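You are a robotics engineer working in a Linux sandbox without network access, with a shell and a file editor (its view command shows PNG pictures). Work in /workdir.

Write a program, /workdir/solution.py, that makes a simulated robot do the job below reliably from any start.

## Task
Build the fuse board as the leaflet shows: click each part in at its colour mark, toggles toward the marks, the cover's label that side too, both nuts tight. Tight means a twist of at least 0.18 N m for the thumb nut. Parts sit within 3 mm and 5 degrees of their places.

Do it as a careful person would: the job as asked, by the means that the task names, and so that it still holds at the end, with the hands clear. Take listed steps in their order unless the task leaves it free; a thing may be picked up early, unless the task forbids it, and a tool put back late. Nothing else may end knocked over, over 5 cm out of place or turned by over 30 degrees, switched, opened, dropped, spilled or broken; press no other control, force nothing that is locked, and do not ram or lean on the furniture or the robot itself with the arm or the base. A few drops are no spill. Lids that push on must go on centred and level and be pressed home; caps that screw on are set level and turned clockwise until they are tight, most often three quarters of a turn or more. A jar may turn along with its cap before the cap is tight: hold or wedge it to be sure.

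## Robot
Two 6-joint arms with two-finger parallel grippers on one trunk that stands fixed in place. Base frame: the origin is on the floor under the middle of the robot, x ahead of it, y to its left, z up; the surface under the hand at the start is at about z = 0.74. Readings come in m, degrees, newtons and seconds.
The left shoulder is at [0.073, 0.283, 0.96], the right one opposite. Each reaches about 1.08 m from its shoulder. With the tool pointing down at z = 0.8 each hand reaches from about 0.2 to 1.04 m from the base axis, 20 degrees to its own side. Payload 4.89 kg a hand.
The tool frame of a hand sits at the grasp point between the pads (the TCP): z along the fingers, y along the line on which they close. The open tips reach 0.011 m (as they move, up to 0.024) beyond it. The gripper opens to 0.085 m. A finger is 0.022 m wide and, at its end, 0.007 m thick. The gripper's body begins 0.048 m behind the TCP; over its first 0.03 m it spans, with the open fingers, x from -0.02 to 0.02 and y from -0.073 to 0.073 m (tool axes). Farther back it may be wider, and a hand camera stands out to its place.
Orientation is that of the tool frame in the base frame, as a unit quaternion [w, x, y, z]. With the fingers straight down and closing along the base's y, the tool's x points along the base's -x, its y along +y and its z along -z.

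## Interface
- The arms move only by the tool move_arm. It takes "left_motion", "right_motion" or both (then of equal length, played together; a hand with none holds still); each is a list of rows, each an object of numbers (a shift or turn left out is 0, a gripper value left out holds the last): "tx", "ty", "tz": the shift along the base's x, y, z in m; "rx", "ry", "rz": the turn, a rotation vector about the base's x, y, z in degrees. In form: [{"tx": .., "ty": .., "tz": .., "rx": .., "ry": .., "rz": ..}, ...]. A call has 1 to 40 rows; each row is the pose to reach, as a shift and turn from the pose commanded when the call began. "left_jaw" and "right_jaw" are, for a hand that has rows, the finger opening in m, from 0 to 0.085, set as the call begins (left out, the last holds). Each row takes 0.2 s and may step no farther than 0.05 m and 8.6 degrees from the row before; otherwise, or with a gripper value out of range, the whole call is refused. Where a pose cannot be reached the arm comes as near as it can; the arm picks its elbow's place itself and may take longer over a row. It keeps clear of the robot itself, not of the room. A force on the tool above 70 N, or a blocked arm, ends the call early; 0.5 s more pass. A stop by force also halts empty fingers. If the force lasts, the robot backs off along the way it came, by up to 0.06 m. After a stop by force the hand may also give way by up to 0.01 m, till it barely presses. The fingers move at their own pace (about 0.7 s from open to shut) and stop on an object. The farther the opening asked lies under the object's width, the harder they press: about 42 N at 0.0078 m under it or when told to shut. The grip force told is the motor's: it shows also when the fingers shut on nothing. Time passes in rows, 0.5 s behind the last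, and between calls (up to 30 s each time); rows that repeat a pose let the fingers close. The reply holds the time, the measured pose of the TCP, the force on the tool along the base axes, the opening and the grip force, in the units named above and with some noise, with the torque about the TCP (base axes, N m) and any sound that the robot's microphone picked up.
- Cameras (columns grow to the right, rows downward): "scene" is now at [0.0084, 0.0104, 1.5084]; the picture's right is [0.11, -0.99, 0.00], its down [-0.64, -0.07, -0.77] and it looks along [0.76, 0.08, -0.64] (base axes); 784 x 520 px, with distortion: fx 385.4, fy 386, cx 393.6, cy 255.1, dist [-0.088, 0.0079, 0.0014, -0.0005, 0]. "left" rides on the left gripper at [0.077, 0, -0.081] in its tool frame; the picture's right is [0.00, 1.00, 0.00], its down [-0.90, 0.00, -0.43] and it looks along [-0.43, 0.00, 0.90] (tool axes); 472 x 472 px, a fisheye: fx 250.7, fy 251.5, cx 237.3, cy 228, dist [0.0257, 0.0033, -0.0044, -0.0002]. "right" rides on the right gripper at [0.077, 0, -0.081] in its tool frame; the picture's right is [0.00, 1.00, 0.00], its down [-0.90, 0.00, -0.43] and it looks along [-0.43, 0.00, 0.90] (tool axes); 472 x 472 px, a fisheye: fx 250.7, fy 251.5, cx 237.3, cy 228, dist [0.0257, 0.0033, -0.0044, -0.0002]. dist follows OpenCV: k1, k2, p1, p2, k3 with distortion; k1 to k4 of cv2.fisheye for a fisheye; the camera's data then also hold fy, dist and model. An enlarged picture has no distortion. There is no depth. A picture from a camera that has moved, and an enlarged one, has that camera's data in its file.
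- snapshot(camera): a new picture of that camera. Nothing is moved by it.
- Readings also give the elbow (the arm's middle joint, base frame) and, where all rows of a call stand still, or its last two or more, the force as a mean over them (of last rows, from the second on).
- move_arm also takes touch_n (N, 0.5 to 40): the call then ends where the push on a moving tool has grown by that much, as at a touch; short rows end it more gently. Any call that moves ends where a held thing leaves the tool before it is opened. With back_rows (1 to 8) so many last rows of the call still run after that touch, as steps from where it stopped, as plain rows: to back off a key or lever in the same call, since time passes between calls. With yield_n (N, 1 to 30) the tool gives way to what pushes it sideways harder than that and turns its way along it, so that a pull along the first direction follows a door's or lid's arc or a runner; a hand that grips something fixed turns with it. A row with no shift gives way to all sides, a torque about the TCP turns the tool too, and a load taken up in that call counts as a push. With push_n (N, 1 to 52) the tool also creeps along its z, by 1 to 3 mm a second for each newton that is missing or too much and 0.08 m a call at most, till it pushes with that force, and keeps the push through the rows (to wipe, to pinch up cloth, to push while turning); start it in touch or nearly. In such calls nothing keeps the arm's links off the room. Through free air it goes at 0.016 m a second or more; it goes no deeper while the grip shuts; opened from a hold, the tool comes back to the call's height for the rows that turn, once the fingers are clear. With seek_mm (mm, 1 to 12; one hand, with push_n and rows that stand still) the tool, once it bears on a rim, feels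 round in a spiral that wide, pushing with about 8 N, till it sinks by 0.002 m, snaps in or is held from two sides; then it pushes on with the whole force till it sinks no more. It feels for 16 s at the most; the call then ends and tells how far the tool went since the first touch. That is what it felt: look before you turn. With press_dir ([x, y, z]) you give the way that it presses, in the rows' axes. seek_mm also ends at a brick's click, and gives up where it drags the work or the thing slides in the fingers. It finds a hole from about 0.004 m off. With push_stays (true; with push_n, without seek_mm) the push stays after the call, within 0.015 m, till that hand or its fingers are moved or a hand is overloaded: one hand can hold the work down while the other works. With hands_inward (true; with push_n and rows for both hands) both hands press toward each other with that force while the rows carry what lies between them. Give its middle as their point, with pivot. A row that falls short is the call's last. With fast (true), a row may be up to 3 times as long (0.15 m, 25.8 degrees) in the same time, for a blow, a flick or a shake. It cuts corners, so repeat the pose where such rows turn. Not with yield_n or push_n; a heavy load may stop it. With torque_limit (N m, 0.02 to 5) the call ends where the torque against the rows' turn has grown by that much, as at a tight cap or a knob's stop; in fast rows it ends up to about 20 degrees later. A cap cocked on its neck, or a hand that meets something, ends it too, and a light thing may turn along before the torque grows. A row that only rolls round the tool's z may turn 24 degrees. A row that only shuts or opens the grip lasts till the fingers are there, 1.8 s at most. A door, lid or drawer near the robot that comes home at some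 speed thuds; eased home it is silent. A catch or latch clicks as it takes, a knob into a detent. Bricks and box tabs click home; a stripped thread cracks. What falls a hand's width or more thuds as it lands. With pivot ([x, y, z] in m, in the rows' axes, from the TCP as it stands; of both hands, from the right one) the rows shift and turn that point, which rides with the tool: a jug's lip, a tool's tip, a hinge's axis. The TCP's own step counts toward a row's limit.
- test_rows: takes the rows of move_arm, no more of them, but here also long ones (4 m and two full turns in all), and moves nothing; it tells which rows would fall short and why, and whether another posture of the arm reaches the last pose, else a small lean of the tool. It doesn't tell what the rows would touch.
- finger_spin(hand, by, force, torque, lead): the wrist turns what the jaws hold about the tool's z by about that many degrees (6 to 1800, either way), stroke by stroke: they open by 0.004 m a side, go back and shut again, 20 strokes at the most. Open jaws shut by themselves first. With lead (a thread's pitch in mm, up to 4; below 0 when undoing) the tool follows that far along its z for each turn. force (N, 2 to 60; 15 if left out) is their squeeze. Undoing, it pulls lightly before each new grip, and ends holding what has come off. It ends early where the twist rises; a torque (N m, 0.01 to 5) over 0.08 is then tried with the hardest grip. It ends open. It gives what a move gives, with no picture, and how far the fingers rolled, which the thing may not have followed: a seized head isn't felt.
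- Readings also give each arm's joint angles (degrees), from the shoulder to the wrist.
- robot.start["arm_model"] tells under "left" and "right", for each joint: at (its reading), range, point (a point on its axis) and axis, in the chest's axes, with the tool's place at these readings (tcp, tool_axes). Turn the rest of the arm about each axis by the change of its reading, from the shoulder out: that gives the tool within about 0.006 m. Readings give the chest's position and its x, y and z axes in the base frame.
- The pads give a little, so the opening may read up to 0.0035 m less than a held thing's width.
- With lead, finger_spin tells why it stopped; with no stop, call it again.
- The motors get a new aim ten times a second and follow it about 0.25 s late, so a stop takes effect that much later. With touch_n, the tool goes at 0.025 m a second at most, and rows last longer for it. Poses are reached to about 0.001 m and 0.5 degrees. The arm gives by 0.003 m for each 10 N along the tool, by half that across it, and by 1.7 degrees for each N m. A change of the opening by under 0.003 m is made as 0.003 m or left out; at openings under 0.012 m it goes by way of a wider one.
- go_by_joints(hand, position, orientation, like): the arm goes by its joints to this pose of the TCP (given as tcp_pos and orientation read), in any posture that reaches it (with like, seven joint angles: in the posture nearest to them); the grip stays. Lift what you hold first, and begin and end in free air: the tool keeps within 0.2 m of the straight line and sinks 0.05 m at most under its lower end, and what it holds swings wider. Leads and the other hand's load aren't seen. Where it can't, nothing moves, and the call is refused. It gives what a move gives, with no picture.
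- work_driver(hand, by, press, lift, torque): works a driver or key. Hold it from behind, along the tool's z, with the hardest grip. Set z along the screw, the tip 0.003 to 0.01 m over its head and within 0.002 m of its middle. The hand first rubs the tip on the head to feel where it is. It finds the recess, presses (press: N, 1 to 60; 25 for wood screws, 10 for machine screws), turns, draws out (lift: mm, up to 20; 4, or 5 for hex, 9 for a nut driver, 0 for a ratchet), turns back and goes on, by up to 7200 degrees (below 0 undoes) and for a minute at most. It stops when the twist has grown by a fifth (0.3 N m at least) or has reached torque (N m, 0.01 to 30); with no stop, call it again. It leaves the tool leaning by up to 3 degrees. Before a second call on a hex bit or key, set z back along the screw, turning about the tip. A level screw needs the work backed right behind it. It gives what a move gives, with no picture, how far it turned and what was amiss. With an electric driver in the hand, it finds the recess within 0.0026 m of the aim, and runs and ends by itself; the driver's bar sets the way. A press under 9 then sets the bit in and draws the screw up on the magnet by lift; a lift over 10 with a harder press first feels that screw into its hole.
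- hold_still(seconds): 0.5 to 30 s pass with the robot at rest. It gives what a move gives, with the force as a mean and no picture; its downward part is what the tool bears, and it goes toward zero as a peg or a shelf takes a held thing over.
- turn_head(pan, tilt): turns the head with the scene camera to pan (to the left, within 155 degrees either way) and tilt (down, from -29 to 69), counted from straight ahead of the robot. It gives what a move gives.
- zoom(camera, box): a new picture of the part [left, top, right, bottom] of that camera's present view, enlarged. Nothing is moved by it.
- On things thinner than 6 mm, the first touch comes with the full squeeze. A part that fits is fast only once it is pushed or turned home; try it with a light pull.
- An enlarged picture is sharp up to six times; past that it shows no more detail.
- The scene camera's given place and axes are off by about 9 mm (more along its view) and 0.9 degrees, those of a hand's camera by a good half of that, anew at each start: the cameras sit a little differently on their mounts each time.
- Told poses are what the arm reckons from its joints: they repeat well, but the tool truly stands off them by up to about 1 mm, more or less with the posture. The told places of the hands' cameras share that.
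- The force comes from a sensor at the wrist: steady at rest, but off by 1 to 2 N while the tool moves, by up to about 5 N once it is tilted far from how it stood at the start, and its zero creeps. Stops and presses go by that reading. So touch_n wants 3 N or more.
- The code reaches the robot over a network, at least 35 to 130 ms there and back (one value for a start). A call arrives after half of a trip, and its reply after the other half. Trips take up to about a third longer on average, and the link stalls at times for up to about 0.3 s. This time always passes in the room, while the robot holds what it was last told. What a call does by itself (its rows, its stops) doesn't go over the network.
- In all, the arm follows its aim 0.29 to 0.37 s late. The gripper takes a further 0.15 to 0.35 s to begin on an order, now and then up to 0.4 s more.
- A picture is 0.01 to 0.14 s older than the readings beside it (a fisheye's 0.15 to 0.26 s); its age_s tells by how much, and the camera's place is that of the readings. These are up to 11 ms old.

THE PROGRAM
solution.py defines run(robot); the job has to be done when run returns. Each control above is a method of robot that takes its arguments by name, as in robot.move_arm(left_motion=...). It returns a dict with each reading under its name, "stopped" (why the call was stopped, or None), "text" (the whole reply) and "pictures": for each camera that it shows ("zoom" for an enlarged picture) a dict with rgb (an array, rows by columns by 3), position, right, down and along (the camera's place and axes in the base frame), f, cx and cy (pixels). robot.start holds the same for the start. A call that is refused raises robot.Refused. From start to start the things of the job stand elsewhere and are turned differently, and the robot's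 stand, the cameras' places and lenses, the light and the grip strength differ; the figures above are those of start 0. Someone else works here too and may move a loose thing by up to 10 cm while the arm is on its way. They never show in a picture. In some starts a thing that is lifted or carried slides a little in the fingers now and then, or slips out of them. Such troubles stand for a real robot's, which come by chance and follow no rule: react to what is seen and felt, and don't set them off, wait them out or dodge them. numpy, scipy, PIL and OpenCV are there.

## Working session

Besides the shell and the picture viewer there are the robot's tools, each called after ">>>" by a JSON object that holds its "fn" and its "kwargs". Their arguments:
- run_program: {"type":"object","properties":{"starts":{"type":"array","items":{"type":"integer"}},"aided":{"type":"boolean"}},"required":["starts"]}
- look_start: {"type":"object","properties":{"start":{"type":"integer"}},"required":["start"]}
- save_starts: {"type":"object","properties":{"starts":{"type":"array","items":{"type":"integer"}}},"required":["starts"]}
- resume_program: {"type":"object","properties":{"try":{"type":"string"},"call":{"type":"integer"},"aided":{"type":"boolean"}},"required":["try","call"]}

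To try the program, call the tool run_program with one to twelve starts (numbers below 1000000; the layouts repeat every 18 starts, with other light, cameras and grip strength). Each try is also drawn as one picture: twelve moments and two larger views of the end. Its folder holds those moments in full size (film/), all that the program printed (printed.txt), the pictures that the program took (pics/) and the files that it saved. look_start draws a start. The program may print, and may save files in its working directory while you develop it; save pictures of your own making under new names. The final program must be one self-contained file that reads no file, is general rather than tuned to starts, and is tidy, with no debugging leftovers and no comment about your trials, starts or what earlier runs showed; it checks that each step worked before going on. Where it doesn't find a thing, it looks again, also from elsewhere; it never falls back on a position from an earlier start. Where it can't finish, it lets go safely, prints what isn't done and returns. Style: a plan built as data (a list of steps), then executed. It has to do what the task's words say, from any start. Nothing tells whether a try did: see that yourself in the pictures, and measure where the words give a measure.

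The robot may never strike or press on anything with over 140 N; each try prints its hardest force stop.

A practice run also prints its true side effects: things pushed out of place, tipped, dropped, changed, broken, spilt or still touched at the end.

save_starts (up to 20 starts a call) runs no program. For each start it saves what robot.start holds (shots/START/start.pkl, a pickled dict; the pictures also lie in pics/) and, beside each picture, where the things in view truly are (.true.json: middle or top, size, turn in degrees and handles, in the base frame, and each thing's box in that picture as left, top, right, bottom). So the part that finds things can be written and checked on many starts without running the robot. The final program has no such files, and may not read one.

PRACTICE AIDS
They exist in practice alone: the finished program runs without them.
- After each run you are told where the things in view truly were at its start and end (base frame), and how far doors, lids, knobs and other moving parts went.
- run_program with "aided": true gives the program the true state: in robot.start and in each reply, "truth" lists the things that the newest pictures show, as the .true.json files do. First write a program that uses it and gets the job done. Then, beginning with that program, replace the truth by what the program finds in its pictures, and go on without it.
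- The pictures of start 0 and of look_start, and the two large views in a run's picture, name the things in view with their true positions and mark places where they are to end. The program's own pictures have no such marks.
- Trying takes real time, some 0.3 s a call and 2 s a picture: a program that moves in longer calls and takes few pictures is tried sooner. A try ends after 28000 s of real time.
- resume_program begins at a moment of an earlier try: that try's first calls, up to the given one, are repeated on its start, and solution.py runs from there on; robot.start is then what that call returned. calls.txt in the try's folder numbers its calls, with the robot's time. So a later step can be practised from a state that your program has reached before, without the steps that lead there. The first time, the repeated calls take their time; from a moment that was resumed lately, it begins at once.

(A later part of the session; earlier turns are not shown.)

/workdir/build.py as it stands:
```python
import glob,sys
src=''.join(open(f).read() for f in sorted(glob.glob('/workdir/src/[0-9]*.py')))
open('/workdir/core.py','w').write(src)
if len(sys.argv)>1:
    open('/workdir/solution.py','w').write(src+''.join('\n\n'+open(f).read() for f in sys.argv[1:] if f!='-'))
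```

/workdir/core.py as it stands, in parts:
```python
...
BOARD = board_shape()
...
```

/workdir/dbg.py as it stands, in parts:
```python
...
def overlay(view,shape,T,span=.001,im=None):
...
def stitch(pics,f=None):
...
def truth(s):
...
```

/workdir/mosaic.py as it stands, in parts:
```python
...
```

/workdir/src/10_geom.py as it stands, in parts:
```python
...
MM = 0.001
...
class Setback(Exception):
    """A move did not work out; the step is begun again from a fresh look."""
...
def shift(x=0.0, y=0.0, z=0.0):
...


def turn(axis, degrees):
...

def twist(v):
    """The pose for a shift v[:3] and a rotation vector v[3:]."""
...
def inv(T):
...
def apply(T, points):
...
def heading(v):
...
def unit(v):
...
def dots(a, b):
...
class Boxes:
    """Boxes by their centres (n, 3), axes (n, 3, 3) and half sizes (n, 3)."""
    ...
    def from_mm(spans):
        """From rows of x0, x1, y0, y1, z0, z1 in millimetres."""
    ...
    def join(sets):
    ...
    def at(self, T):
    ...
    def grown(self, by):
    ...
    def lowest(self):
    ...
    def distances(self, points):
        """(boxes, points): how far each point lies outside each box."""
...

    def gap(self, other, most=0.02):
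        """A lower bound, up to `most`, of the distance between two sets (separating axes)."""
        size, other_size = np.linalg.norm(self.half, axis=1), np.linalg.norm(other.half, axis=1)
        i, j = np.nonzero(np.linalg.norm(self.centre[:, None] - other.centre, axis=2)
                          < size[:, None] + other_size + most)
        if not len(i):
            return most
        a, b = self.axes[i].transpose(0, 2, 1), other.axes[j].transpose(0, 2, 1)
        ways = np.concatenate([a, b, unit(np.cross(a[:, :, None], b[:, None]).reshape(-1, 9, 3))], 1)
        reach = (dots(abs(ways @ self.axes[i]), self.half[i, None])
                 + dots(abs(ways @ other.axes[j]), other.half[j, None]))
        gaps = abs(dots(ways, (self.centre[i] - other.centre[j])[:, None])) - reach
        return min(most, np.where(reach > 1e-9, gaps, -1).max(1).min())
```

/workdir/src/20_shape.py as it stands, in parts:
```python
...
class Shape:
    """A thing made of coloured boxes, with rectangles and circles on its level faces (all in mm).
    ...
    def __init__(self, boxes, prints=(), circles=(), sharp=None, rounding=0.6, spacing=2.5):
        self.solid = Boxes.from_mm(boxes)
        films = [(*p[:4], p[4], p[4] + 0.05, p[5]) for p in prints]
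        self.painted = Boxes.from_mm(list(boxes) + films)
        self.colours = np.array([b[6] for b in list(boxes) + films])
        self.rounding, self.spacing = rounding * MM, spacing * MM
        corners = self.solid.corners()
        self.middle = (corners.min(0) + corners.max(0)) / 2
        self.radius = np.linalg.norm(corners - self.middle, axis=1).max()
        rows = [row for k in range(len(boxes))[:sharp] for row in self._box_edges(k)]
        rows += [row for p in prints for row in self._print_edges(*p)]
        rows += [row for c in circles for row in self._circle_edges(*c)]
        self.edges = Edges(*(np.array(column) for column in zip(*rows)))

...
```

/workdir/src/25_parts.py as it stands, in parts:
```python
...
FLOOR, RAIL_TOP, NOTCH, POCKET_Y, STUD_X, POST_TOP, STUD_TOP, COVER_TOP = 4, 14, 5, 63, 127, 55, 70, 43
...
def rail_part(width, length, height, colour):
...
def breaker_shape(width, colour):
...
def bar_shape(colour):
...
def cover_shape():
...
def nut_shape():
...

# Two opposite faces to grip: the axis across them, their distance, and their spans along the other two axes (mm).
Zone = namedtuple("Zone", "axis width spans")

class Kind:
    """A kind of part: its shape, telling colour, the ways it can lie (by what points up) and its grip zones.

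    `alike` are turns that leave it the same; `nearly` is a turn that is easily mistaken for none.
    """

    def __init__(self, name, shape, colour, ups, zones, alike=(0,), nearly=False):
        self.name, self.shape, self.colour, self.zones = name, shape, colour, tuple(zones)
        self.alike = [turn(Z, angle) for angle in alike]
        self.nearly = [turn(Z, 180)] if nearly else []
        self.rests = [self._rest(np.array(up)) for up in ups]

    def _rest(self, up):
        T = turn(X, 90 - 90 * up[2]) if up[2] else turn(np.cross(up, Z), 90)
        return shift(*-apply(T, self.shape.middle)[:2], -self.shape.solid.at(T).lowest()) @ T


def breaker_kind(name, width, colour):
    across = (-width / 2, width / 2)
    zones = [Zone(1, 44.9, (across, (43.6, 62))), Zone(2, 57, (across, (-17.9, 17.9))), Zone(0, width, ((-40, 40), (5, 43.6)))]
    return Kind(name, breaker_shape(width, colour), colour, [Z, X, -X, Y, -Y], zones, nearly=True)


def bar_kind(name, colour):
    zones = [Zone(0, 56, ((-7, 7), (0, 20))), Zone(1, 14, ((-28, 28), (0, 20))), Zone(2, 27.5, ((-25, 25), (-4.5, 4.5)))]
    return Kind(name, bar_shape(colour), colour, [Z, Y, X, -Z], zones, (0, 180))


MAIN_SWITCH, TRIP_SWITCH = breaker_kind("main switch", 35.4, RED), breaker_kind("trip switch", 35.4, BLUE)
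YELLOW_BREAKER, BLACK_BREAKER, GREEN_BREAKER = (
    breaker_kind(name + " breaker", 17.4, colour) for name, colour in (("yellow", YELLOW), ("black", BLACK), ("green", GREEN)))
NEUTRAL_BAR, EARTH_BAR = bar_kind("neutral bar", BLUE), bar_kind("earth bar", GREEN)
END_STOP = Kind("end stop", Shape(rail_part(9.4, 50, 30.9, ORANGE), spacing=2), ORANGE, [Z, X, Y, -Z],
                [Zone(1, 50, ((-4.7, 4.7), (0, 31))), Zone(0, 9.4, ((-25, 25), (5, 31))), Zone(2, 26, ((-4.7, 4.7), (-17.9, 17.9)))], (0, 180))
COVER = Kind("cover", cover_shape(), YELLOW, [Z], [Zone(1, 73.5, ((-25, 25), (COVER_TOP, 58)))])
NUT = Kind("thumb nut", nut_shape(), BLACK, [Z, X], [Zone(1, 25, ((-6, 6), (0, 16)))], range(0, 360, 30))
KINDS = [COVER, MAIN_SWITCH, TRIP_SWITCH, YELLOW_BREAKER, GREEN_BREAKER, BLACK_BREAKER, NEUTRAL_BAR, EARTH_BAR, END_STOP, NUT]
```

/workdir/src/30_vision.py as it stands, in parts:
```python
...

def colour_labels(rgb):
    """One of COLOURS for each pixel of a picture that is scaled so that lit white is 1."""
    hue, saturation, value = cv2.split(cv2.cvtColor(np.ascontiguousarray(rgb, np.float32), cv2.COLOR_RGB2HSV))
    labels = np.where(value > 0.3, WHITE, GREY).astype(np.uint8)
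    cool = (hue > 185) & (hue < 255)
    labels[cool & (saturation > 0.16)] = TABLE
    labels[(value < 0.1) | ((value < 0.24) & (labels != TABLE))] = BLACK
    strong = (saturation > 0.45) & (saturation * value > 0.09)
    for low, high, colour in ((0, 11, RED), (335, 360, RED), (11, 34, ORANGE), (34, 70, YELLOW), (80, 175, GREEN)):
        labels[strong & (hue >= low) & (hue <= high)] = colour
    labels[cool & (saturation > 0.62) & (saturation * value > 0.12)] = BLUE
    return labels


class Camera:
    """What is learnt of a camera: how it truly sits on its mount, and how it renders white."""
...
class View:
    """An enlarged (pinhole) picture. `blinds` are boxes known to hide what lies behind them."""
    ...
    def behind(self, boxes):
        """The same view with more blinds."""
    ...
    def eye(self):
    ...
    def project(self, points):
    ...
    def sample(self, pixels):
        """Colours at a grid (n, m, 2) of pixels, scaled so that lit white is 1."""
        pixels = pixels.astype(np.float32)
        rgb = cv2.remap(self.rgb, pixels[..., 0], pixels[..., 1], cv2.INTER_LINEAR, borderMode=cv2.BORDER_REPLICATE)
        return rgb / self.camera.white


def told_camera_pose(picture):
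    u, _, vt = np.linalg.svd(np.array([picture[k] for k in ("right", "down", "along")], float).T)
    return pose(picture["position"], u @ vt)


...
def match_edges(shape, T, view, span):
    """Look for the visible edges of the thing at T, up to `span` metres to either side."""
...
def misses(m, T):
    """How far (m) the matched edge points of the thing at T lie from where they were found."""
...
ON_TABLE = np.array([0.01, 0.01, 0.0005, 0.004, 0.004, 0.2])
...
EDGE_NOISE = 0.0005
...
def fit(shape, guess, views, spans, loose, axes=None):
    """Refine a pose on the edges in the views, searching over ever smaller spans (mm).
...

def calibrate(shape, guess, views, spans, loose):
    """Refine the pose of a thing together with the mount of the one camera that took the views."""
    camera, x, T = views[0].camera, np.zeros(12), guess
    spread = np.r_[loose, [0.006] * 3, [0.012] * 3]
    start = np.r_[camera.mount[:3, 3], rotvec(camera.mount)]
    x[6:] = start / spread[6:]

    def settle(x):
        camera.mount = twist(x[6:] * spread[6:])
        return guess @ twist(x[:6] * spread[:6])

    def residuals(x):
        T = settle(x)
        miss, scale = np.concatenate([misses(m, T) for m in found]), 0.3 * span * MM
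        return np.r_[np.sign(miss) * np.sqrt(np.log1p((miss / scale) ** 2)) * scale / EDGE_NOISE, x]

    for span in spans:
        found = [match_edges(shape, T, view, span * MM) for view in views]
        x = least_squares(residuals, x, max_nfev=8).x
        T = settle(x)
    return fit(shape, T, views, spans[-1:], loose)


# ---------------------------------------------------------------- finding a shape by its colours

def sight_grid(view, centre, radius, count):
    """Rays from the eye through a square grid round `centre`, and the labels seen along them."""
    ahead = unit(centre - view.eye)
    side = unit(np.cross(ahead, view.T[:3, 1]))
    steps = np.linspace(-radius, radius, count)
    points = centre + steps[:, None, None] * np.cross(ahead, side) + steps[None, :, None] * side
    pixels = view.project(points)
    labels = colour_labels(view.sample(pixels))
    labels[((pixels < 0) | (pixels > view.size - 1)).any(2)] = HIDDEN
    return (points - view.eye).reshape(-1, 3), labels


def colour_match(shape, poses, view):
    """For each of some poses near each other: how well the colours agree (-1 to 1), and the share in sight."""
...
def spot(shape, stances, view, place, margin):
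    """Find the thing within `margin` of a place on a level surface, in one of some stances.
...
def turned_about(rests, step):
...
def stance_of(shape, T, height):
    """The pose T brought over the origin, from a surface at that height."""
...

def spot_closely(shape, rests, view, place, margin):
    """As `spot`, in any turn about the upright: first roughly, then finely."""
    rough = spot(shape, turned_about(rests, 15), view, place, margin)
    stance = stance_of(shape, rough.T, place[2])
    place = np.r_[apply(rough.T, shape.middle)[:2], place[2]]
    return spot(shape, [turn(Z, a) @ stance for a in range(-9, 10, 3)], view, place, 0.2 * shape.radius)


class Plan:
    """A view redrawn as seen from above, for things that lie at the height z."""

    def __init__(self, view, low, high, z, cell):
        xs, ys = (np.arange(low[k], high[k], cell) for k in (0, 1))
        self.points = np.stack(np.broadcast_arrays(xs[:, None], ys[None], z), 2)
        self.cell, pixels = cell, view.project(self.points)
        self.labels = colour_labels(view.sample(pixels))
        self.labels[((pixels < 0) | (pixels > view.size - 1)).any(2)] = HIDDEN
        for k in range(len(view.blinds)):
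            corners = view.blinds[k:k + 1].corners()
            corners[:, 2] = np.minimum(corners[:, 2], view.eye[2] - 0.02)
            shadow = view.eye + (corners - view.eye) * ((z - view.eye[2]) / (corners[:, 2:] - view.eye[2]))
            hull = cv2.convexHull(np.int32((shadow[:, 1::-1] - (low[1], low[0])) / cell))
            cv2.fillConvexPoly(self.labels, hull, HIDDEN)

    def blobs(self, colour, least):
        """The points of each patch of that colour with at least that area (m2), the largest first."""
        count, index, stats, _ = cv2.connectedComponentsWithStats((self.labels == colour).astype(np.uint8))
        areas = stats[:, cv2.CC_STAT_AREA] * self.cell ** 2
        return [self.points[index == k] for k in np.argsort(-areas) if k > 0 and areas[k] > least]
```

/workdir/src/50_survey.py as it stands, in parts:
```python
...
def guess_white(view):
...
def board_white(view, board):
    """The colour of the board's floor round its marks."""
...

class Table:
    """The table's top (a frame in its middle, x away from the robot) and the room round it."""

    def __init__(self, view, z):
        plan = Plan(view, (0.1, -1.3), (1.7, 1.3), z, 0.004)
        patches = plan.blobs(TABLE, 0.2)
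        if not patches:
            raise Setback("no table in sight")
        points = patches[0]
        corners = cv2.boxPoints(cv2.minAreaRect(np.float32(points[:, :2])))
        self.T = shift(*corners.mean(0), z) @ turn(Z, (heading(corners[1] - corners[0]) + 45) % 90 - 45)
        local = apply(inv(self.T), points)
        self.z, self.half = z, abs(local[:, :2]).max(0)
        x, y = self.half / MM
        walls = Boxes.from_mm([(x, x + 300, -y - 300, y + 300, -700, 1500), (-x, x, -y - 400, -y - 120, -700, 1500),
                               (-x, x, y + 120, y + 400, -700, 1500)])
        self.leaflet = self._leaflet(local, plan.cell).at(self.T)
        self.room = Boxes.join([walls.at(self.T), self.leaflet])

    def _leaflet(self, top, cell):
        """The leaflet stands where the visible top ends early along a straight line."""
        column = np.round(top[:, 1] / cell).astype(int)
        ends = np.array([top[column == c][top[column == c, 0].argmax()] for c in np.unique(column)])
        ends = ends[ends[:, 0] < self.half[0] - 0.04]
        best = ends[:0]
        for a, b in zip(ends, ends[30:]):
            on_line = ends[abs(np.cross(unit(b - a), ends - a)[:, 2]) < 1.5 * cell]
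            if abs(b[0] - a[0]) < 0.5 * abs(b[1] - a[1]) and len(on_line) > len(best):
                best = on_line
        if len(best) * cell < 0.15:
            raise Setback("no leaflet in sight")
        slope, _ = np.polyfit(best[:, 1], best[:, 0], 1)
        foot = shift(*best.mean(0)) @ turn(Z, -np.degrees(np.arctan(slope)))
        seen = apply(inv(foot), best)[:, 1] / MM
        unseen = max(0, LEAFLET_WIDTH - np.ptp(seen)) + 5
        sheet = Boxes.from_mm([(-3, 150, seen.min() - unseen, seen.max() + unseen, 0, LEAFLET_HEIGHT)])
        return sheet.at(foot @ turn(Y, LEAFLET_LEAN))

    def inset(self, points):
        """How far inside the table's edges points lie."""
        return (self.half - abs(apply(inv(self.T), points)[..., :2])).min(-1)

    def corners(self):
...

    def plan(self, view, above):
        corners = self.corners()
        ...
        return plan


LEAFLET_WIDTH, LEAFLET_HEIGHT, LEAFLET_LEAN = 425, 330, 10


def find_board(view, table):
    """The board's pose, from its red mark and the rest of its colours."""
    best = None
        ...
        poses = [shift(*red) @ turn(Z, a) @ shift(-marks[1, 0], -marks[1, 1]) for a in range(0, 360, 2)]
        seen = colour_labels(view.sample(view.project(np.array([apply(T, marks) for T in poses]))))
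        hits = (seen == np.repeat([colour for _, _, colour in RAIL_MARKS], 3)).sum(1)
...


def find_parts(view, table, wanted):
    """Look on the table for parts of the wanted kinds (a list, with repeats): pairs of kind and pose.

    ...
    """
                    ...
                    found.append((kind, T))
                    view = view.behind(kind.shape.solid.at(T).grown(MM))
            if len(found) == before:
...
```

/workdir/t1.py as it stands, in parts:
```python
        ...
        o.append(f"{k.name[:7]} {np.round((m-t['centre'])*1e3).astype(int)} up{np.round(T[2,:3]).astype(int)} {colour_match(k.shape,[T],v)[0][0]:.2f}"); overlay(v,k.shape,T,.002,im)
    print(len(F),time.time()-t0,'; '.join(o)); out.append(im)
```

View /workdir/v/a.png

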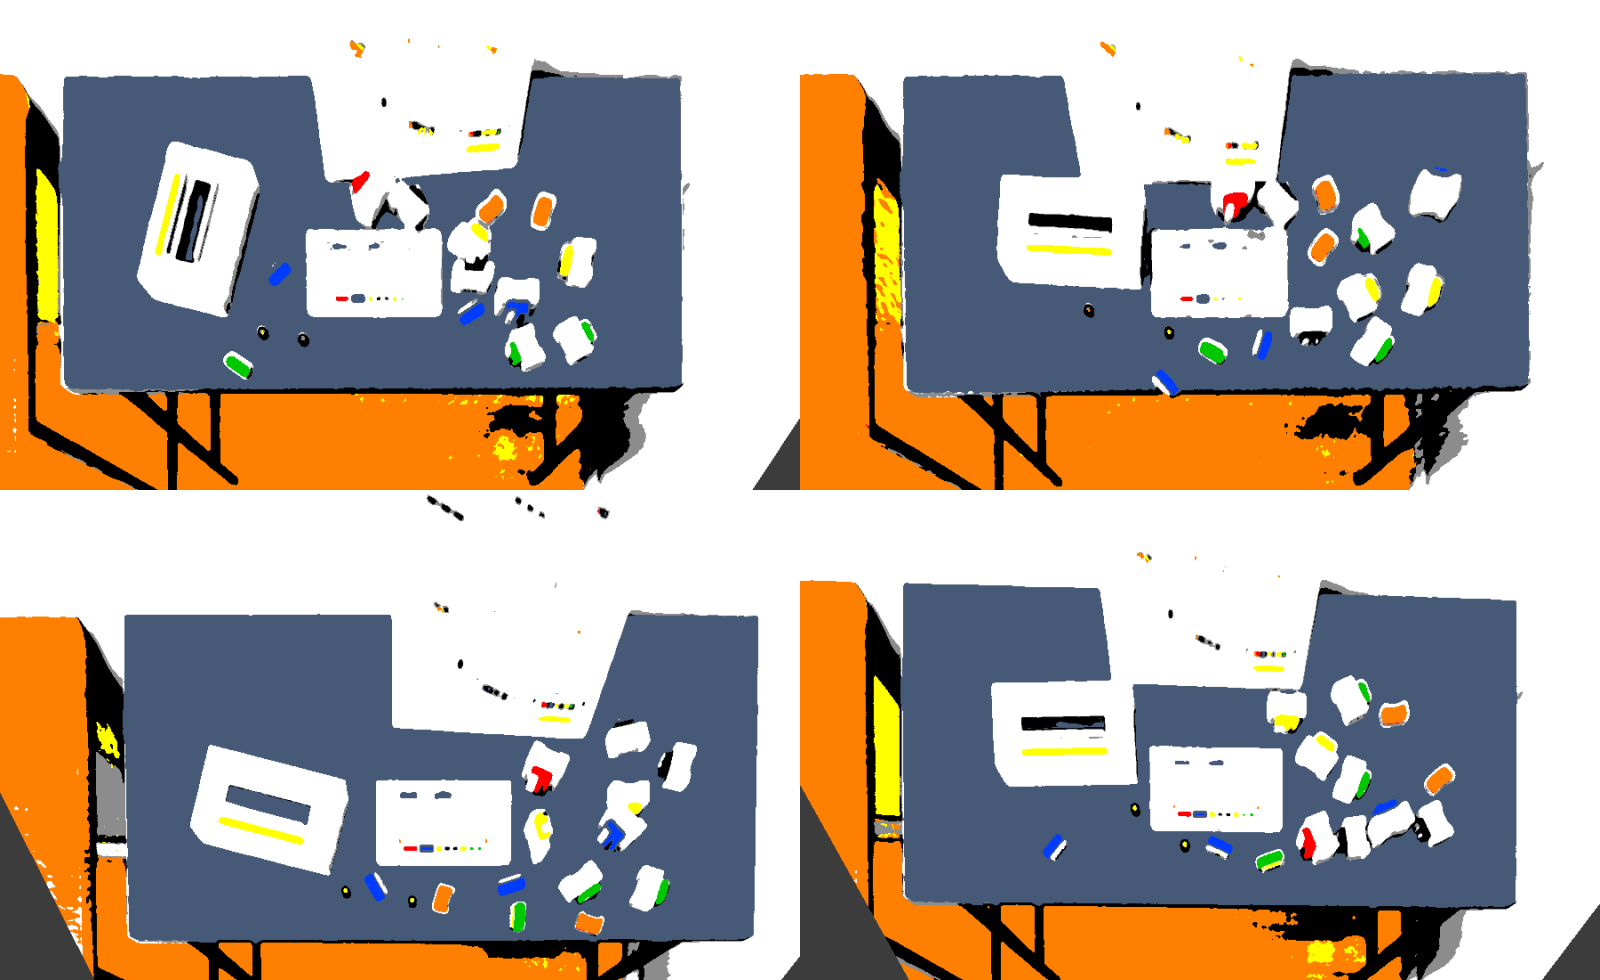

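```bash
cd /workdir && python3 - <<'EOF'
import re
s=open('src/10_geom.py').read()
i=s.index('    def gap(self')
s=s[:i]+'''    def gaps(self, other, offsets=np.zeros((1, 3)), rise=0.0, most=0.01):
        """For each offset of this set, swept upward by `rise`: how far it stays from the other set.

        This is a lower bound (by separating axes), and at most `most`.
        """
        centre, offsets = self.centre + offsets.mean(0) + Z * rise / 2, offsets - offsets.mean(0)
        slack = most + np.linalg.norm(offsets, axis=1).max()
        j, i = np.nonzero(other.distances(centre) < np.linalg.norm(self.half, axis=1) + rise / 2 + slack)
        a, b = self.axes[i].transpose(0, 2, 1), other.axes[j].transpose(0, 2, 1)
        ways = np.concatenate([a, b, np.cross(a[:, :, None], b[:, None]).reshape(-1, 9, 3)], 1)
        ways = unit(np.concatenate([ways, np.cross(ways[:, :6], Z)], 1) + 1e-9 * Z)
        reach = (dots(abs(ways @ self.axes[i]), self.half[i, None]) + abs(ways[..., 2]) * rise / 2
                 + dots(abs(ways @ other.axes[j]), other.half[j, None]))
        along = dots(ways, (centre[i] - other.centre[j])[:, None])
        near = (abs(along) - reach).max(1) < slack
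        gaps = abs(along[near, :, None] + ways[near] @ offsets.T) - reach[near, :, None]
        return gaps.max(1).min(0, initial=most)

    def clears(self, other, rise=0.0):
        return self.gaps(other, rise=rise, most=MM)[0] > 0

    def hull(self):
        """One box, along the frame's axes, round them all."""
        low, high = self.corners().min(0), self.corners().max(0)
        return Boxes((low + high)[None] / 2, np.eye(3)[None], (high - low)[None] / 2)
'''
open('src/10_geom.py','w').write(s)

s=open('src/20_shape.py').read()
s=s.replace('''        corners = self.solid.corners()
        self.middle = (corners.min(0) + corners.max(0)) / 2
        self.radius = np.linalg.norm(corners - self.middle, axis=1).max()
''','''        self.hull = self.solid.hull()
        self.middle = self.hull.centre[0]
        self.radius = np.linalg.norm(self.solid.corners() - self.middle, axis=1).max()
''')
open('src/20_shape.py','w').write(s)

s=open('src/25_parts.py').read()
i=s.index('# Two opposite faces to grip')
s=s[:i]+'''
class Kind:
    """A kind of part: its shape, its telling colour, the ways it can lie (by what points up) and its grip zones.

    A zone is an axis and a box (mm) whose two faces across that axis can be gripped.
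    `alike` are turns that leave the part the same; `nearly` means that half a turn is easily mistaken for none.
    """

    def __init__(self, name, shape, colour, ups, zones, alike=(0,), nearly=False):
        self.name, self.shape, self.colour, self.zones = name, shape, colour, zones
        self.alike = [turn(Z, angle) for angle in alike]
        self.readings = [turn(Z, angle) for angle in ((0, 180) if nearly else (0,))]
        self.rests = [self._rest(np.array(up)) for up in ups]

    def _rest(self, up):
        T = turn(X, 90 - 90 * up[2]) if up[2] else turn(np.cross(up, Z), 90)
        return shift(*-apply(T, self.shape.middle)[:2], -self.shape.solid.at(T).lowest()) @ T


def breaker_kind(name, width, colour):
    w = width / 2
    zones = [(Y, (-w, w, -22.45, 22.45, 43.6, 62)), (X, (-w, w, -25, 25, NOTCH, 43.6)),
             (Z, (-w, w, -6, 17.9, NOTCH, 62))]
    return Kind(name, breaker_shape(width, colour), colour, [Z, X, -X, Y, -Y], zones, nearly=True)


def bar_kind(name, colour):
    zones = [(X, (-28, 28, -7, 7, 0, 20)), (Y, (-20, 20, -7, 7, 0, 20)), (Z, (-20, 20, -4.5, 4.5, 0, 26.8))]
    return Kind(name, bar_shape(colour), colour, [Z, Y, X, -Z], zones, (0, 180))


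def end_stop_kind():
    zones = [(Y, (-4.7, 4.7, -25, 25, 0, 30.9)), (X, (-4.7, 4.7, -20, 20, NOTCH, 30.9)),
             (Z, (-4.7, 4.7, -17.9, 17.9, NOTCH, 30.9))]
    return Kind("end stop", Shape(rail_part(9.4, 50, 30.9, ORANGE), spacing=2), ORANGE, [Z, X, Y, -Z], zones, (0, 180))


MAIN_SWITCH = breaker_kind("main switch", 35.4, RED)
TRIP_SWITCH = breaker_kind("trip switch", 35.4, BLUE)
YELLOW_BREAKER = breaker_kind("yellow breaker", 17.4, YELLOW)
BLACK_BREAKER = breaker_kind("black breaker", 17.4, BLACK)
GREEN_BREAKER = breaker_kind("green breaker", 17.4, GREEN)
NEUTRAL_BAR = bar_kind("neutral bar", BLUE)
EARTH_BAR = bar_kind("earth bar", GREEN)
END_STOP = end_stop_kind()
COVER = Kind("cover", cover_shape(), YELLOW, [Z], [(Y, (-14, 14, -36.75, 36.75, COVER_TOP, 58))])
NUT = Kind("thumb nut", nut_shape(), BLACK, [Z, X], [(Y, (-6, 6, -12.5, 12.5, 0, 16))], range(0, 360, 30))
KINDS = [COVER, MAIN_SWITCH, TRIP_SWITCH, YELLOW_BREAKER, GREEN_BREAKER, BLACK_BREAKER, NEUTRAL_BAR, EARTH_BAR,
         END_STOP, NUT]
'''
open('src/25_parts.py','w').write(s)

s=open('src/30_vision.py').read()
i=s.index('def calibrate('); j=s.index('# ---------------------------------------------------------------- finding a shape by its colours')
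s=s[:i]+'''def calibrate(shape, sightings, guess, loose):
    """Find the mount of one camera, and the pose of a thing, from pairs of a view and the pose it seems to show."""
    camera, x = sightings[0][0].camera, np.zeros(12)
    spread = np.r_[loose, [0.007] * 3, [0.012] * 3]

    def settle(x):
        camera.mount = twist(x[6:] * spread[6:])
        return guess @ twist(x[:6] * spread[:6])

    def residuals(x):
        T = settle(x)
        miss = np.concatenate([misses(m, T) for m in found])
        return np.r_[np.sign(miss) * np.sqrt(np.log1p((miss / scale) ** 2)) * scale / EDGE_NOISE, x]

    found = [match_edges(shape, T, view, MM) for view, T in sightings]
    for scale in (0.05, 0.5 * MM, 0.3 * MM):
        x = least_squares(residuals, x, max_nfev=12).x
        T = settle(x)
        found = [match_edges(shape, T, view, 1.2 * MM) for view, _ in sightings]
    return fit(shape, T, [view for view, _ in sightings], (1,), loose)


'''+s[j:]
s=s.replace('''    labels[cool & (saturation > 0.62) & (saturation * value > 0.12)] = BLUE
''','''    labels[cool & (saturation > 0.62) & (saturation * value > 0.12)] = BLUE
    labels[strong & (abs(hue - 300) < 20)] = HIDDEN
''')
s=s.replace('''def colour_labels(rgb):''','''NO_PICTURE = (255, 0, 255)          # fills what no picture shows


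def colour_labels(rgb):''')
s=s.replace('''borderMode=cv2.BORDER_REPLICATE)
        return rgb / self.camera.white
''','''borderValue=NO_PICTURE)
        return rgb / self.camera.white

    def labels(self, points):
        """The colours seen at a grid (n, m, 3) of points."""
        return colour_labels(self.sample(self.project(points)))
''')
s=s.replace('''    pixels = view.project(points)
    labels = colour_labels(view.sample(pixels))
    labels[((pixels < 0) | (pixels > view.size - 1)).any(2)] = HIDDEN
    return (points - view.eye).reshape(-1, 3), labels
''','''    return (points - view.eye).reshape(-1, 3), view.labels(points)
''')
s=s.replace('''        self.cell, pixels = cell, view.project(self.points)
        self.labels = colour_labels(view.sample(pixels))
        self.labels[((pixels < 0) | (pixels > view.size - 1)).any(2)] = HIDDEN
        for k in range(len(view.blinds)):
            corners = view.blinds[k:k + 1].corners()
            corners[:, 2] = np.minimum(corners[:, 2], view.eye[2] - 0.02)
            shadow = view.eye + (corners - view.eye) * ((z - view.eye[2]) / (corners[:, 2:] - view.eye[2]))
            hull = cv2.convexHull(np.int32((shadow[:, 1::-1] - (low[1], low[0])) / cell))
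            cv2.fillConvexPoly(self.labels, hull, HIDDEN)
''','''        self.cell, self.labels = cell, view.labels(self.points)
        for corners in view.blinds.corners().reshape(-1, 8, 3):
            if (apply(inv(view.T), corners)[:, 2] > 0.02).any() and corners[:, 2].min() < view.eye[2] - 0.02:
                drop = np.minimum(corners[:, 2:] - view.eye[2], -0.002)
                shadow = (view.eye + (corners - view.eye) * (z - view.eye[2]) / drop)[:, :2]
                hull = cv2.convexHull(np.int32(np.clip((shadow - low[:2])[:, ::-1] / cell, -3e4, 3e4)))
                cv2.fillConvexPoly(self.labels, hull, HIDDEN)
''')
s=s.replace('''def told_camera_pose(picture):''','''def stitch(tiles):
    """One picture from enlarged pictures that a camera took without moving."""
    f = np.median([tile["f"] for tile in tiles])
    low = np.min([-np.array([t["cx"], t["cy"]]) / t["f"] for t in tiles], 0)
    high = np.max([(np.shape(t["rgb"])[1::-1] - np.array([t["cx"], t["cy"]])) / t["f"] for t in tiles], 0)
    size, centre = np.int32((high - low) * f), -low * f
    rgb = np.full((size[1], size[0], 3), NO_PICTURE, np.uint8)
    for tile in sorted(tiles, key=lambda t: t["f"]):
        scale = f / tile["f"]
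        offset = centre - 0.4 - scale * (np.array([tile["cx"], tile["cy"]]) - 0.4)
        cv2.warpAffine(np.ascontiguousarray(tile["rgb"], np.uint8), np.c_[scale * np.eye(2), offset], rgb.shape[1::-1],
                       rgb, cv2.INTER_LINEAR, cv2.BORDER_TRANSPARENT)
    return dict(tiles[0], rgb=rgb, f=f, cx=centre[0], cy=centre[1])


def raw_pixels(lens, points):
    """Where points (in a camera's frame) lie in its plain, distorted picture."""
    angle = np.minimum(np.arctan2(np.linalg.norm(points[:, :2], axis=1), points[:, 2]), 1.1)
    k = lens["dist"]
    if len(k) == 4:
        radius = angle * np.polyval([k[3], k[2], k[1], k[0], 1], angle ** 2)
    else:
        radius = np.tan(angle) * np.polyval([k[4], k[1], k[0], 1], np.tan(angle) ** 2)
    return unit(points[:, :2]) * radius[:, None] * lens["f"] + (lens["cx"], lens["cy"])


def told_camera_pose(picture):''')
open('src/30_vision.py','w').write(s)

s=open('src/50_survey.py').read()
i=s.index('class Table:'); j=s.index('    def inset(')
s=s[:i]+'''class Table:
    """The table's top (a frame in its middle, x away from the robot) and the room round it."""

    LEAFLET_WIDTH, LEAFLET_LENGTH, LEAFLET_LEAN = 418, 300, 28

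    def __init__(self, view, z):
        patches = Plan(view, (0.1, -1.3), (1.7, 1.3), z, 0.004).blobs(TABLE, 0.2)
        if not patches:
            raise Setback("no table in sight")
        corners = cv2.boxPoints(cv2.minAreaRect(np.float32(patches[0][:, :2])))
        self.T = shift(*corners.mean(0), z) @ turn(Z, (heading(corners[1] - corners[0]) + 45) % 90 - 45)
        self.z, self.half = z, abs(apply(inv(self.T), patches[0])[:, :2]).max(0)
        x, y = self.half / MM
        walls = Boxes.from_mm([(x, x + 300, -y - 300, y + 300, -700, 1500), (-x, x, -y - 400, -y - 120, -700, 1500),
                               (-x, x, y + 120, y + 400, -700, 1500)])
        self.leaflet = self._leaflet(view)
        self.room = Boxes.join([walls.at(self.T), self.leaflet])

    def _leaflet(self, view):
        """The leaflet is found as the outline that has the table's colour outside it and nowhere inside."""
        w, lean = self.LEAFLET_WIDTH / 2, turn(Y, self.LEAFLET_LEAN)
        is_table = colour_labels(view.rgb / view.camera.white) == TABLE

        def outline(by):
            foot = [(0, y, -by) for y in np.linspace(10 - w, w - 10, 20)]
            sides = [(0, sign * (w + by), up) for sign in (-1, 1) for up in np.linspace(10, 90, 8)]
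            return apply(lean, np.array(foot + sides) * MM)

        def count(points, places):
            pixels = np.clip(view.project(apply(self.T, points + places[:, None])).round(), 0, view.size - 1).astype(int)
            return is_table[pixels[..., 1], pixels[..., 0]].sum(1)

        centre, middle, score = np.array([self.half[0] / 2, 0, 0]), 0, 0
        for step, reach, angles in ((12 * MM, (16, 40), range(-20, 21, 4)), (2 * MM, (8, 8), range(-3, 4))):
            places = centre + step * np.array([(i, j, 0) for i in range(-reach[0], reach[0] + 1)
                                               for j in range(-reach[1], reach[1] + 1)])
            band, angles = 1.5 * step / MM + 3, middle + np.array(angles)
            scores = np.array([count(apply(turn(Z, a), outline(band)), places)
                               - 3 * count(apply(turn(Z, a), outline(-band)), places) for a in angles])
            score = scores.max()
            rows, columns = np.nonzero(scores == score)
            middle, centre = np.median(angles[rows]), np.median(places[columns], 0)
        if score < 12:
            raise Setback("no leaflet in sight")
        sheet = Boxes.from_mm([(0, 100, -w, w, 0, self.LEAFLET_LENGTH)])
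        return sheet.at(self.T @ shift(*centre) @ turn(Z, middle) @ lean)

'''+s[j:]
s=s.replace('''LEAFLET_WIDTH, LEAFLET_HEIGHT, LEAFLET_LEAN = 425, 330, 10


''','')
s=s.replace("seen = colour_labels(view.sample(view.project(np.array([apply(T, marks) for T in poses]))))","seen = view.labels(np.array([apply(T, marks) for T in poses]))")
s=s.replace("view = view.behind(kind.shape.solid.at(T).grown(MM))","view = view.behind((kind.shape.hull if kind is COVER else kind.shape.solid).at(T).grown(MM))")
open('src/50_survey.py','w').write(s)
EOF
python3 build.py && sed -i 's/out.append(im)/out.append(im)\n    for c8 in tb.leaflet.corners(): cv2.circle(im,tuple(np.int32(v.project(c8))),6,(0,0,255),-1)\n    cv2.imwrite(f"v\/sv{s}.png",im)/' t1.py && python3 t1.py
```

```text
3 table [0.878 0.066 0.74 ] [0.3544 0.701 ] board [0.775  0.0564 0.742 ] -89.73050850144077 [244.0534 233.3221 216.8937] leaf [[ 1.1301 -0.0523  0.849 ]] [[0.05  0.209 0.15 ]] 0.32405614852905273
16 8.1423921585083 cover [9 9 0] up[0 0 1] 0.80; yellow  [ 7  7 -1] up[1 0 0] 0.96; yellow  [7 7 0] up[1 0 0] 0.80; main sw [7 8 0] up[1 0 0] 0.87; trip sw [ 7  6 -1] up[1 0 0] 0.77; neutral [5 6 0] up[0 1 0] 0.71; neutral [6 7 0] up[0 1 0] 0.64; green b [ 7  6 -1] up[1 0 0] 0.93; green b [ 6  5 -1] up[1 0 0] 0.89; earth b [4 6 0] up[0 1 0] 0.84; end sto [6 8 0] up[1 0 0] 0.94; end sto [6 8 0] up[1 0 0] 0.97; black b [6 6 0] up[0 0 1] 0.93; black b [4 6 0] up[0 0 1] 0.88; thumb n [359 472   4] up[1 0 0] 0.96; thumb n [5 6 0] up[0 0 1] 0.68
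5 table [ 0.8716 -0.0342  0.74  ] [0.3592 0.7058] board [ 0.7689 -0.0428  0.7488] -89.20142230696052 [191.2968 182.4202 165.9065] leaf [[1.1004 0.0488 0.849 ]] [[0.05  0.209 0.15 ]] 0.27133774757385254
16 8.424669742584229 cover [ 4 10  3] up[0 0 1] 0.83; yellow  [8 4 0] up[1 0 0] 0.92; yellow  [9 3 0] up[1 0 0] 0.97; main sw [9 8 0] up[1 0 0] 0.87; trip sw [11  5  1] up[-1  0  0] 0.92; neutral [3 5 0] up[0 1 0] 0.76; neutral [5 4 0] up[0 1 0] 0.81; green b [-19  19  30] up[ 0 -1  0] 0.90; green b [9 6 0] up[1 0 0] 0.84; earth b [4 4 0] up[0 1 0] 0.90; end sto [10  5  0] up[1 0 0] 0.94; end sto [11  6  0] up[1 0 0] 0.91; black b [6 4 0] up[1 0 0] 0.92; black b [9 7 0] up[1 0 0] 0.88; thumb n [287 439   4] up[1 0 0] 0.93; thumb n [4 7 0] up[0 0 1] 0.63
10 table [ 0.752 -0.092  0.74 ] [0.368 0.712] board [ 0.6341 -0.096   0.7511] -89.8012422199163 [212.6352 212.9388 211.198 ] leaf [[ 0.9664 -0.214   0.849 ]] [[0.05  0.209 0.15 ]] 0.2665703296661377
16 6.336254835128784 cover [25  7  1] up[0 0 1] 0.74; yellow  [23  0  0] up[0 0 1] 0.93; yellow  [24 -2  0] up[1 0 0] 0.72; main sw [26 -1  1] up[1 0 0] 0.90; trip sw [22 -1  1] up[1 0 0] 0.81; neutral [20  2  0] up[0 1 0] 0.83; neutral [20  4  0] up[0 1 0] 0.87; green b [20 -1  1] up[1 0 0] 0.95; green b [20  0  0] up[1 0 0] 0.94; earth b [19  1  0] up[0 1 0] 0.86; end sto [18 -1  0] up[1 0 0] 0.96; end sto [19  2  0] up[1 0 0] 0.97; black b [29 -3  1] up[1 0 0] 0.92; black b [27 -5  0] up[1 0 0] 0.94; thumb n [449 507   4] up[1 0 0] 0.76; thumb n [144 508   4] up[1 0 0] 0.57
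17 table [ 0.8254 -0.0203  0.74  ] [0.3598 0.693 ] board [ 0.725  -0.0373  0.7325] -89.87475587369603 [230.3358 220.9084 207.8857] leaf [[ 1.0798 -0.0215  0.849 ]] [[0.05  0.209 0.15 ]] 0.26828646659851074
16 6.207169532775879 cover [ 3 12  1] up[0 0 1] 0.82; yellow  [-6 16 -1] up[-1  0  0] 0.92; yellow  [-4 16 -1] up[1 0 0] 0.89; main sw [-4 15 -1] up[1 0 0] 0.88; trip sw [-7 20 -1] up[-1  0  0] 0.79; neutral [ 3 12  0] up[0 1 0] 0.63; neutral [ 0 12  0] up[0 1 0] 0.55; green b [-8 18 -1] up[1 0 0] 0.88; green b [-6 19 -1] up[1 0 0] 0.93; earth b [-3 14  0] up[0 1 0] 0.75; end sto [-10  21  -1] up[1 0 0] 0.86; end sto [-10  25  -1] up[1 0 0] 0.93; black b [-5 18 -1] up[1 0 0] 0.89; black b [-7 23 -1] up[1 0 0] 0.84; thumb n [268 543   4] up[1 0 0] 0.89; thumb n [   2 -339    4] up[1 0 0] 0.81
```

```bash
cd /workdir && python3 mosaic.py v/a.png 1 1400 v/sv5.png v/sv17.png
```

```text
(no output)
```

View /workdir/v/a.png

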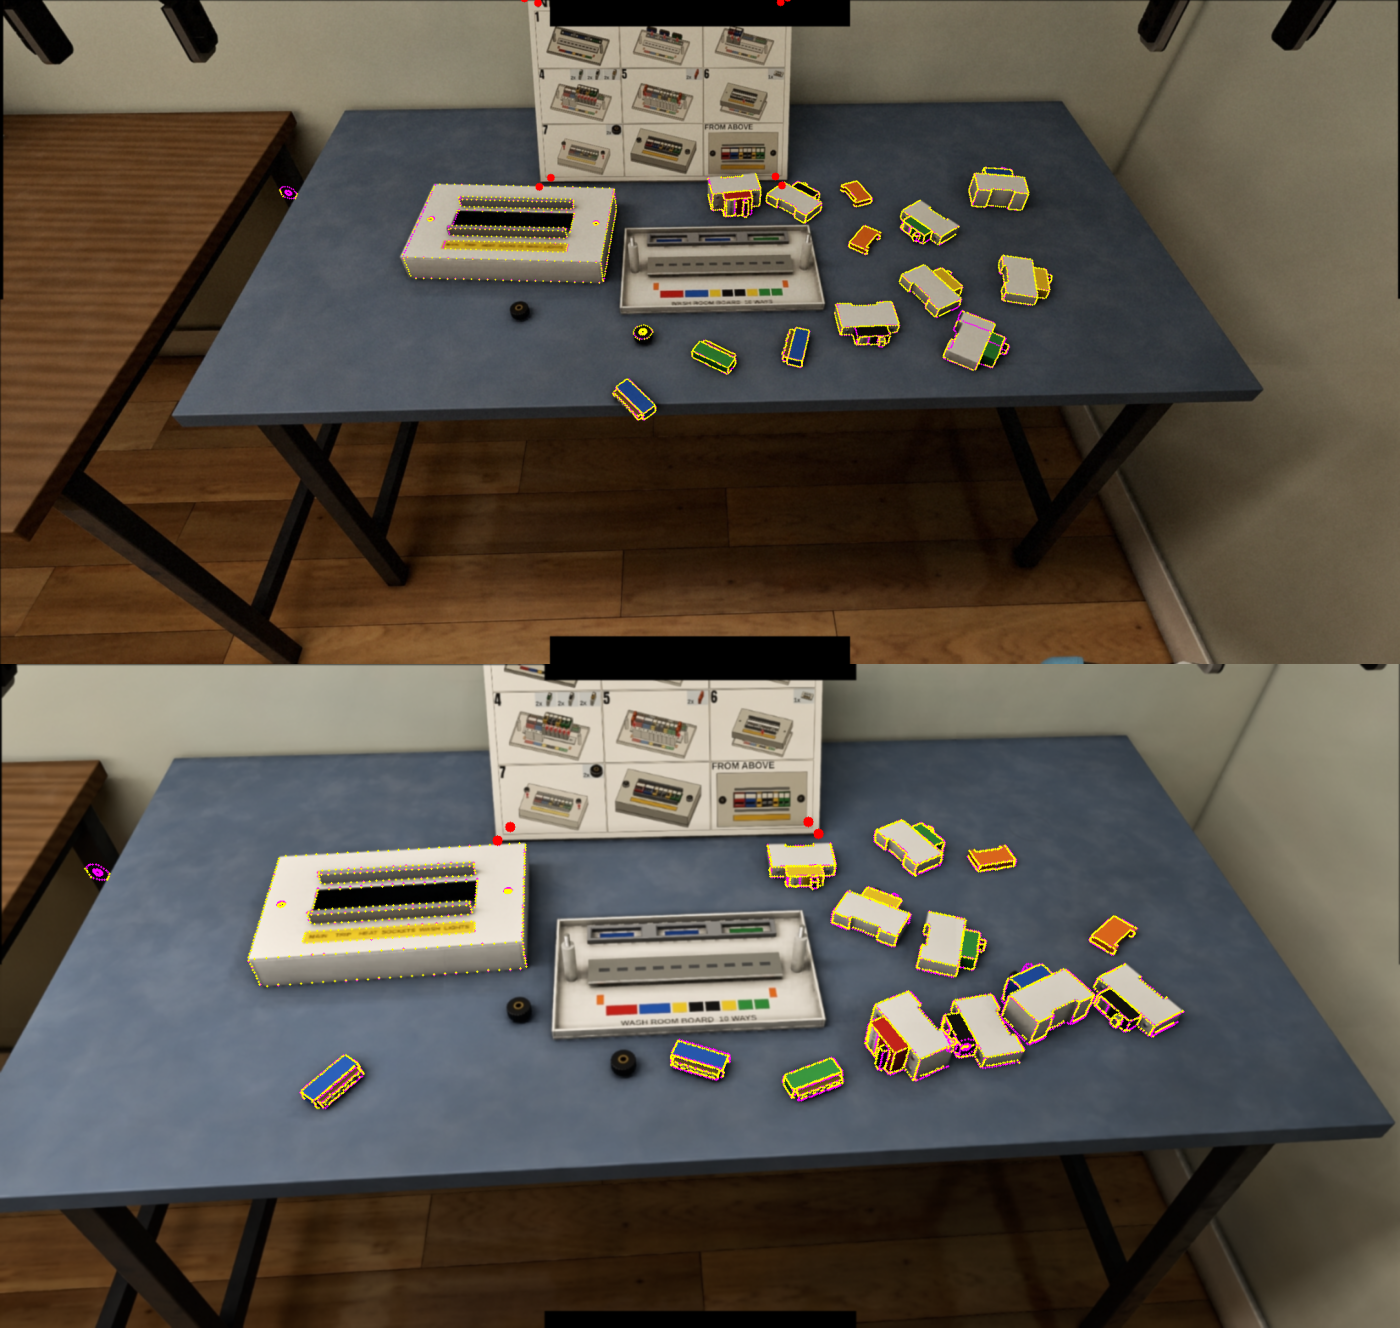

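```bash
cd /workdir && python3 - <<'EOF'
s=open('src/50_survey.py').read()
i=s.index('def find_parts(')
s=s[:i]+'''class Thing:
    """A part of some kind at the pose T."""

    def __init__(self, kind, T):
        self.kind, self.T = kind, T

    @property
    def middle(self):
        return apply(self.T, self.kind.shape.middle)

    @property
    def boxes(self):
        return (self.kind.shape.hull if self.kind is COVER else self.kind.shape.solid).at(self.T)


Sighting = namedtuple("Sighting", "score thing")


def judge(kind, guess, view, spans, loose=ON_TABLE):
    """Fit a part near a guess, read either way round; it scores up to 1 by its edges and colours."""
    best = Sighting(0, Thing(kind, guess))
    for reading in kind.readings:
        found = fit(kind.shape, guess @ reading, [view], spans, loose)
        match, shown = colour_match(kind.shape, [found.T], view)[0]
        score = (found.support + match) / 2
        if shown > 0.4 and found.count >= 20 and min(found.support, match) > 0.45 and score > best.score:
            best = Sighting(score, Thing(kind, found.T))
    return best


def sightings_at(blob, kind, view, table):
    """What a patch of a part's telling colour may be: that part in its two likeliest rests."""
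    place, size = np.r_[blob.mean(0)[:2], table.z], np.ptp(blob[:, :2], axis=0).max()
    if kind is COVER and size < 0.05:
        return []
    margin = 0.7 * kind.shape.radius + size / 4
    spots = sorted((spot(kind.shape, turned_about([rest], 15), view, place, margin) for rest in kind.rests),
                   key=lambda s: -s.match)
    return [judge(kind, spot_finely(kind.shape, s.T, view, table.z).T, view, (4, 2.5, 1.5))
            for s in spots[:3] if s.match > max(0.25, spots[0].match - 0.2)]


def find_parts(view, table, wanted):
    """Look on the table for parts of the wanted kinds (a list, with repeats).

    What is known already belongs among the view's blinds.
    """
    wanted, found = list(wanted), []
    for least_score in (0.7, 0.6):
        for kind in [kind for kind in KINDS if kind in wanted]:
            blobs = table.plan(view, 0.015).blobs(kind.colour, 100e-6)
            sightings = [s for blob in blobs[:10] for s in sightings_at(blob, kind, view, table)]
            for score, thing in sorted(sightings, key=lambda s: -s.score):
                alone = thing.boxes.grown(-3 * MM).clears(view.blinds)
                if kind in wanted and score > least_score and alone and table.inset(thing.middle) > -0.005:
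                    wanted.remove(kind)
                    found.append(thing)
                    view = view.behind(thing.boxes.grown(MM))
    return found
'''
open('src/50_survey.py','w').write(s)
s=open('src/30_vision.py').read()
i=s.index('def spot_closely('); j=s.index('class Plan:')
s=s[:i]+'''def spot_finely(shape, guess, view, height, margin=0.01):
    """As `spot`, close to a guess on a surface at that height."""
    stances = [turn(Z, angle) @ stance_of(shape, guess, height) for angle in range(-9, 10, 3)]
    return spot(shape, stances, view, np.r_[apply(guess, shape.middle)[:2], height], margin)


'''+s[j:]
open('src/30_vision.py','w').write(s)
EOF
python3 build.py && cat > t1.py <<'EOF'
from dbg import *
import time, core
out=[]
for s in (3,5,10,17):
    L=pickle.load(open(f'runs/006_start{s}/log.pkl','rb')); t0=time.time()
    c=Camera(); w=View(L[1],c); c.white=guess_white(w); tb=Table(w,.74)
    v=View(core.stitch(L[2:]),c); B=find_board(v,tb); c.white=board_white(v,B)
    print(s,v.f,'board',B[:3,3],heading(B[:,0]),time.time()-t0)
    F=find_parts(v.behind(Boxes.join([tb.leaflet,BOARD.solid.at(B)])),tb,KINDS+[YELLOW_BREAKER,GREEN_BREAKER,BLACK_BREAKER,NEUTRAL_BAR,END_STOP,NUT])
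    tr=truth(s); im=v.rgb[...,::-1].astype(np.uint8).copy(); o=[]
    for th in F:
        k,T=th.kind,th.T
        m=apply(T,k.shape.middle); t=min([t for t in tr if k.name in t['name']],key=lambda t:np.linalg.norm(m-t['centre']))
        o.append(f"{k.name[:7]} {np.round((m-t['centre'])*1e3).astype(int)} up{np.round(T[2,:3]).astype(int)} t{t['tilt']} {colour_match(k.shape,[T],v)[0][0]:.2f} {fit(k.shape,T,[v],(1.5,),ON_TABLE).support:.2f}"); overlay(v,k.shape,T,.002,im)
    print(len(F),time.time()-t0,'; '.join(o))
    cv2.imwrite(f"v/sv{s}.png",im)
EOF
python3 t1.py
```

```text
3 1098.45 board [0.775  0.0564 0.742 ] -89.74355056780517 0.32511329650878906
16 9.637129068374634 cover [9 9 0] up[0 0 1] t0 0.81 0.66; main sw [ 7  8 -1] up[1 0 0] t90 0.87 0.84; trip sw [ 7  6 -1] up[1 0 0] t90 0.77 0.76; yellow  [ 7  7 -1] up[1 0 0] t90 0.96 0.83; yellow  [7 7 0] up[1 0 0] t90 0.80 0.74; green b [ 7  6 -1] up[1 0 0] t90 0.93 0.96; green b [ 6  5 -1] up[1 0 0] t90 0.89 0.84; black b [7 7 0] up[1 0 0] t90 0.86 0.91; black b [6 6 0] up[0 0 1] t0 0.93 0.80; neutral [5 6 0] up[0 1 0] t90 0.71 0.96; neutral [6 7 0] up[0 1 0] t90 0.64 0.97; earth b [4 6 0] up[0 1 0] t90 0.84 0.94; end sto [6 8 0] up[1 0 0] t90 0.97 0.99; end sto [6 8 0] up[1 0 0] t90 0.94 0.92; thumb n [5 6 0] up[0 0 1] t0 0.67 0.76; thumb n [5 7 0] up[0 0 1] t0 0.67 0.75
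5 1016.5 board [ 0.7692 -0.0428  0.7486] -89.18366479378314 0.2661714553833008
16 11.41028118133545 cover [ 5 10  2] up[0 0 1] t0 0.83 0.79; main sw [9 8 0] up[1 0 0] t90 0.87 0.80; trip sw [11  5  1] up[1 0 0] t90 0.92 0.91; yellow  [9 3 0] up[1 0 0] t90 0.97 0.94; yellow  [8 4 0] up[1 0 0] t90 0.92 0.93; green b [7 2 0] up[1 0 0] t90 0.94 0.93; green b [9 5 0] up[1 0 0] t90 0.84 0.84; black b [10  7  0] up[1 0 0] t90 0.88 0.88; black b [6 4 0] up[1 0 0] t90 0.91 0.86; neutral [5 4 0] up[0 1 0] t90 0.81 0.87; neutral [3 5 0] up[0 1 0] t90 0.76 0.72; earth b [4 4 0] up[0 1 0] t90 0.90 0.96; end sto [10  5  0] up[1 0 0] t90 0.94 1.00; end sto [11  6  0] up[1 0 0] t90 0.91 0.97; thumb n [4 7 0] up[0 0 1] t0 0.62 0.72; thumb n [4 9 0] up[0 0 1] t0 0.62 0.64
10 1281.6999999999998 board [ 0.6341 -0.096   0.7511] -89.80411452781024 0.2607564926147461
15 8.315210819244385 main sw [26 -1  1] up[1 0 0] t90 0.91 0.74; trip sw [22 -1  1] up[1 0 0] t90 0.82 0.78; yellow  [23  0  0] up[0 0 1] t0 0.93 0.78; yellow  [24 -2  0] up[1 0 0] t90 0.72 0.51; green b [20 -1  1] up[1 0 0] t90 0.95 0.91; green b [20  0  0] up[1 0 0] t90 0.94 0.78; black b [27 -4  1] up[1 0 0] t90 0.94 0.82; black b [29 -3  1] up[1 0 0] t90 0.93 0.78; neutral [20  2  0] up[0 1 0] t90 0.83 0.88; neutral [20  4  0] up[0 1 0] t90 0.88 0.73; earth b [19  1  0] up[0 1 0] t90 0.87 0.71; end sto [19  2  0] up[1 0 0] t90 0.97 0.98; end sto [18 -1  0] up[1 0 0] t90 0.95 0.89; thumb n [19  5  0] up[0 0 1] t0 0.56 0.93; thumb n [19  3  0] up[0 0 1] t0 0.55 0.93
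17 1345.0 board [ 0.7251 -0.0373  0.7325] -89.86021670015636 0.26957154273986816
14 11.68887710571289 cover [ 4 13  0] up[0 0 1] t0 0.82 0.88; main sw [-4 15 -1] up[1 0 0] t90 0.88 0.70; trip sw [-6 20 -2] up[1 0 0] t90 0.79 0.67; yellow  [-5 16 -1] up[1 0 0] t90 0.92 0.83; yellow  [-4 16 -1] up[1 0 0] t90 0.89 0.84; green b [-6 19 -1] up[1 0 0] t90 0.93 0.85; green b [-8 18 -1] up[1 0 0] t90 0.88 0.87; black b [-5 18 -1] up[1 0 0] t90 0.89 0.65; neutral [ 3 12  0] up[0 1 0] t90 0.66 0.89; end sto [-10  25  -1] up[1 0 0] t90 0.93 0.88; end sto [-10  21  -1] up[1 0 0] t90 0.86 0.91; black b [-7 23 -1] up[1 0 0] t90 0.84 0.59; thumb n [ 0 12  0] up[0 0 1] t0 0.59 0.81; thumb n [ 1 12  0] up[0 0 1] t0 0.60 0.74
```

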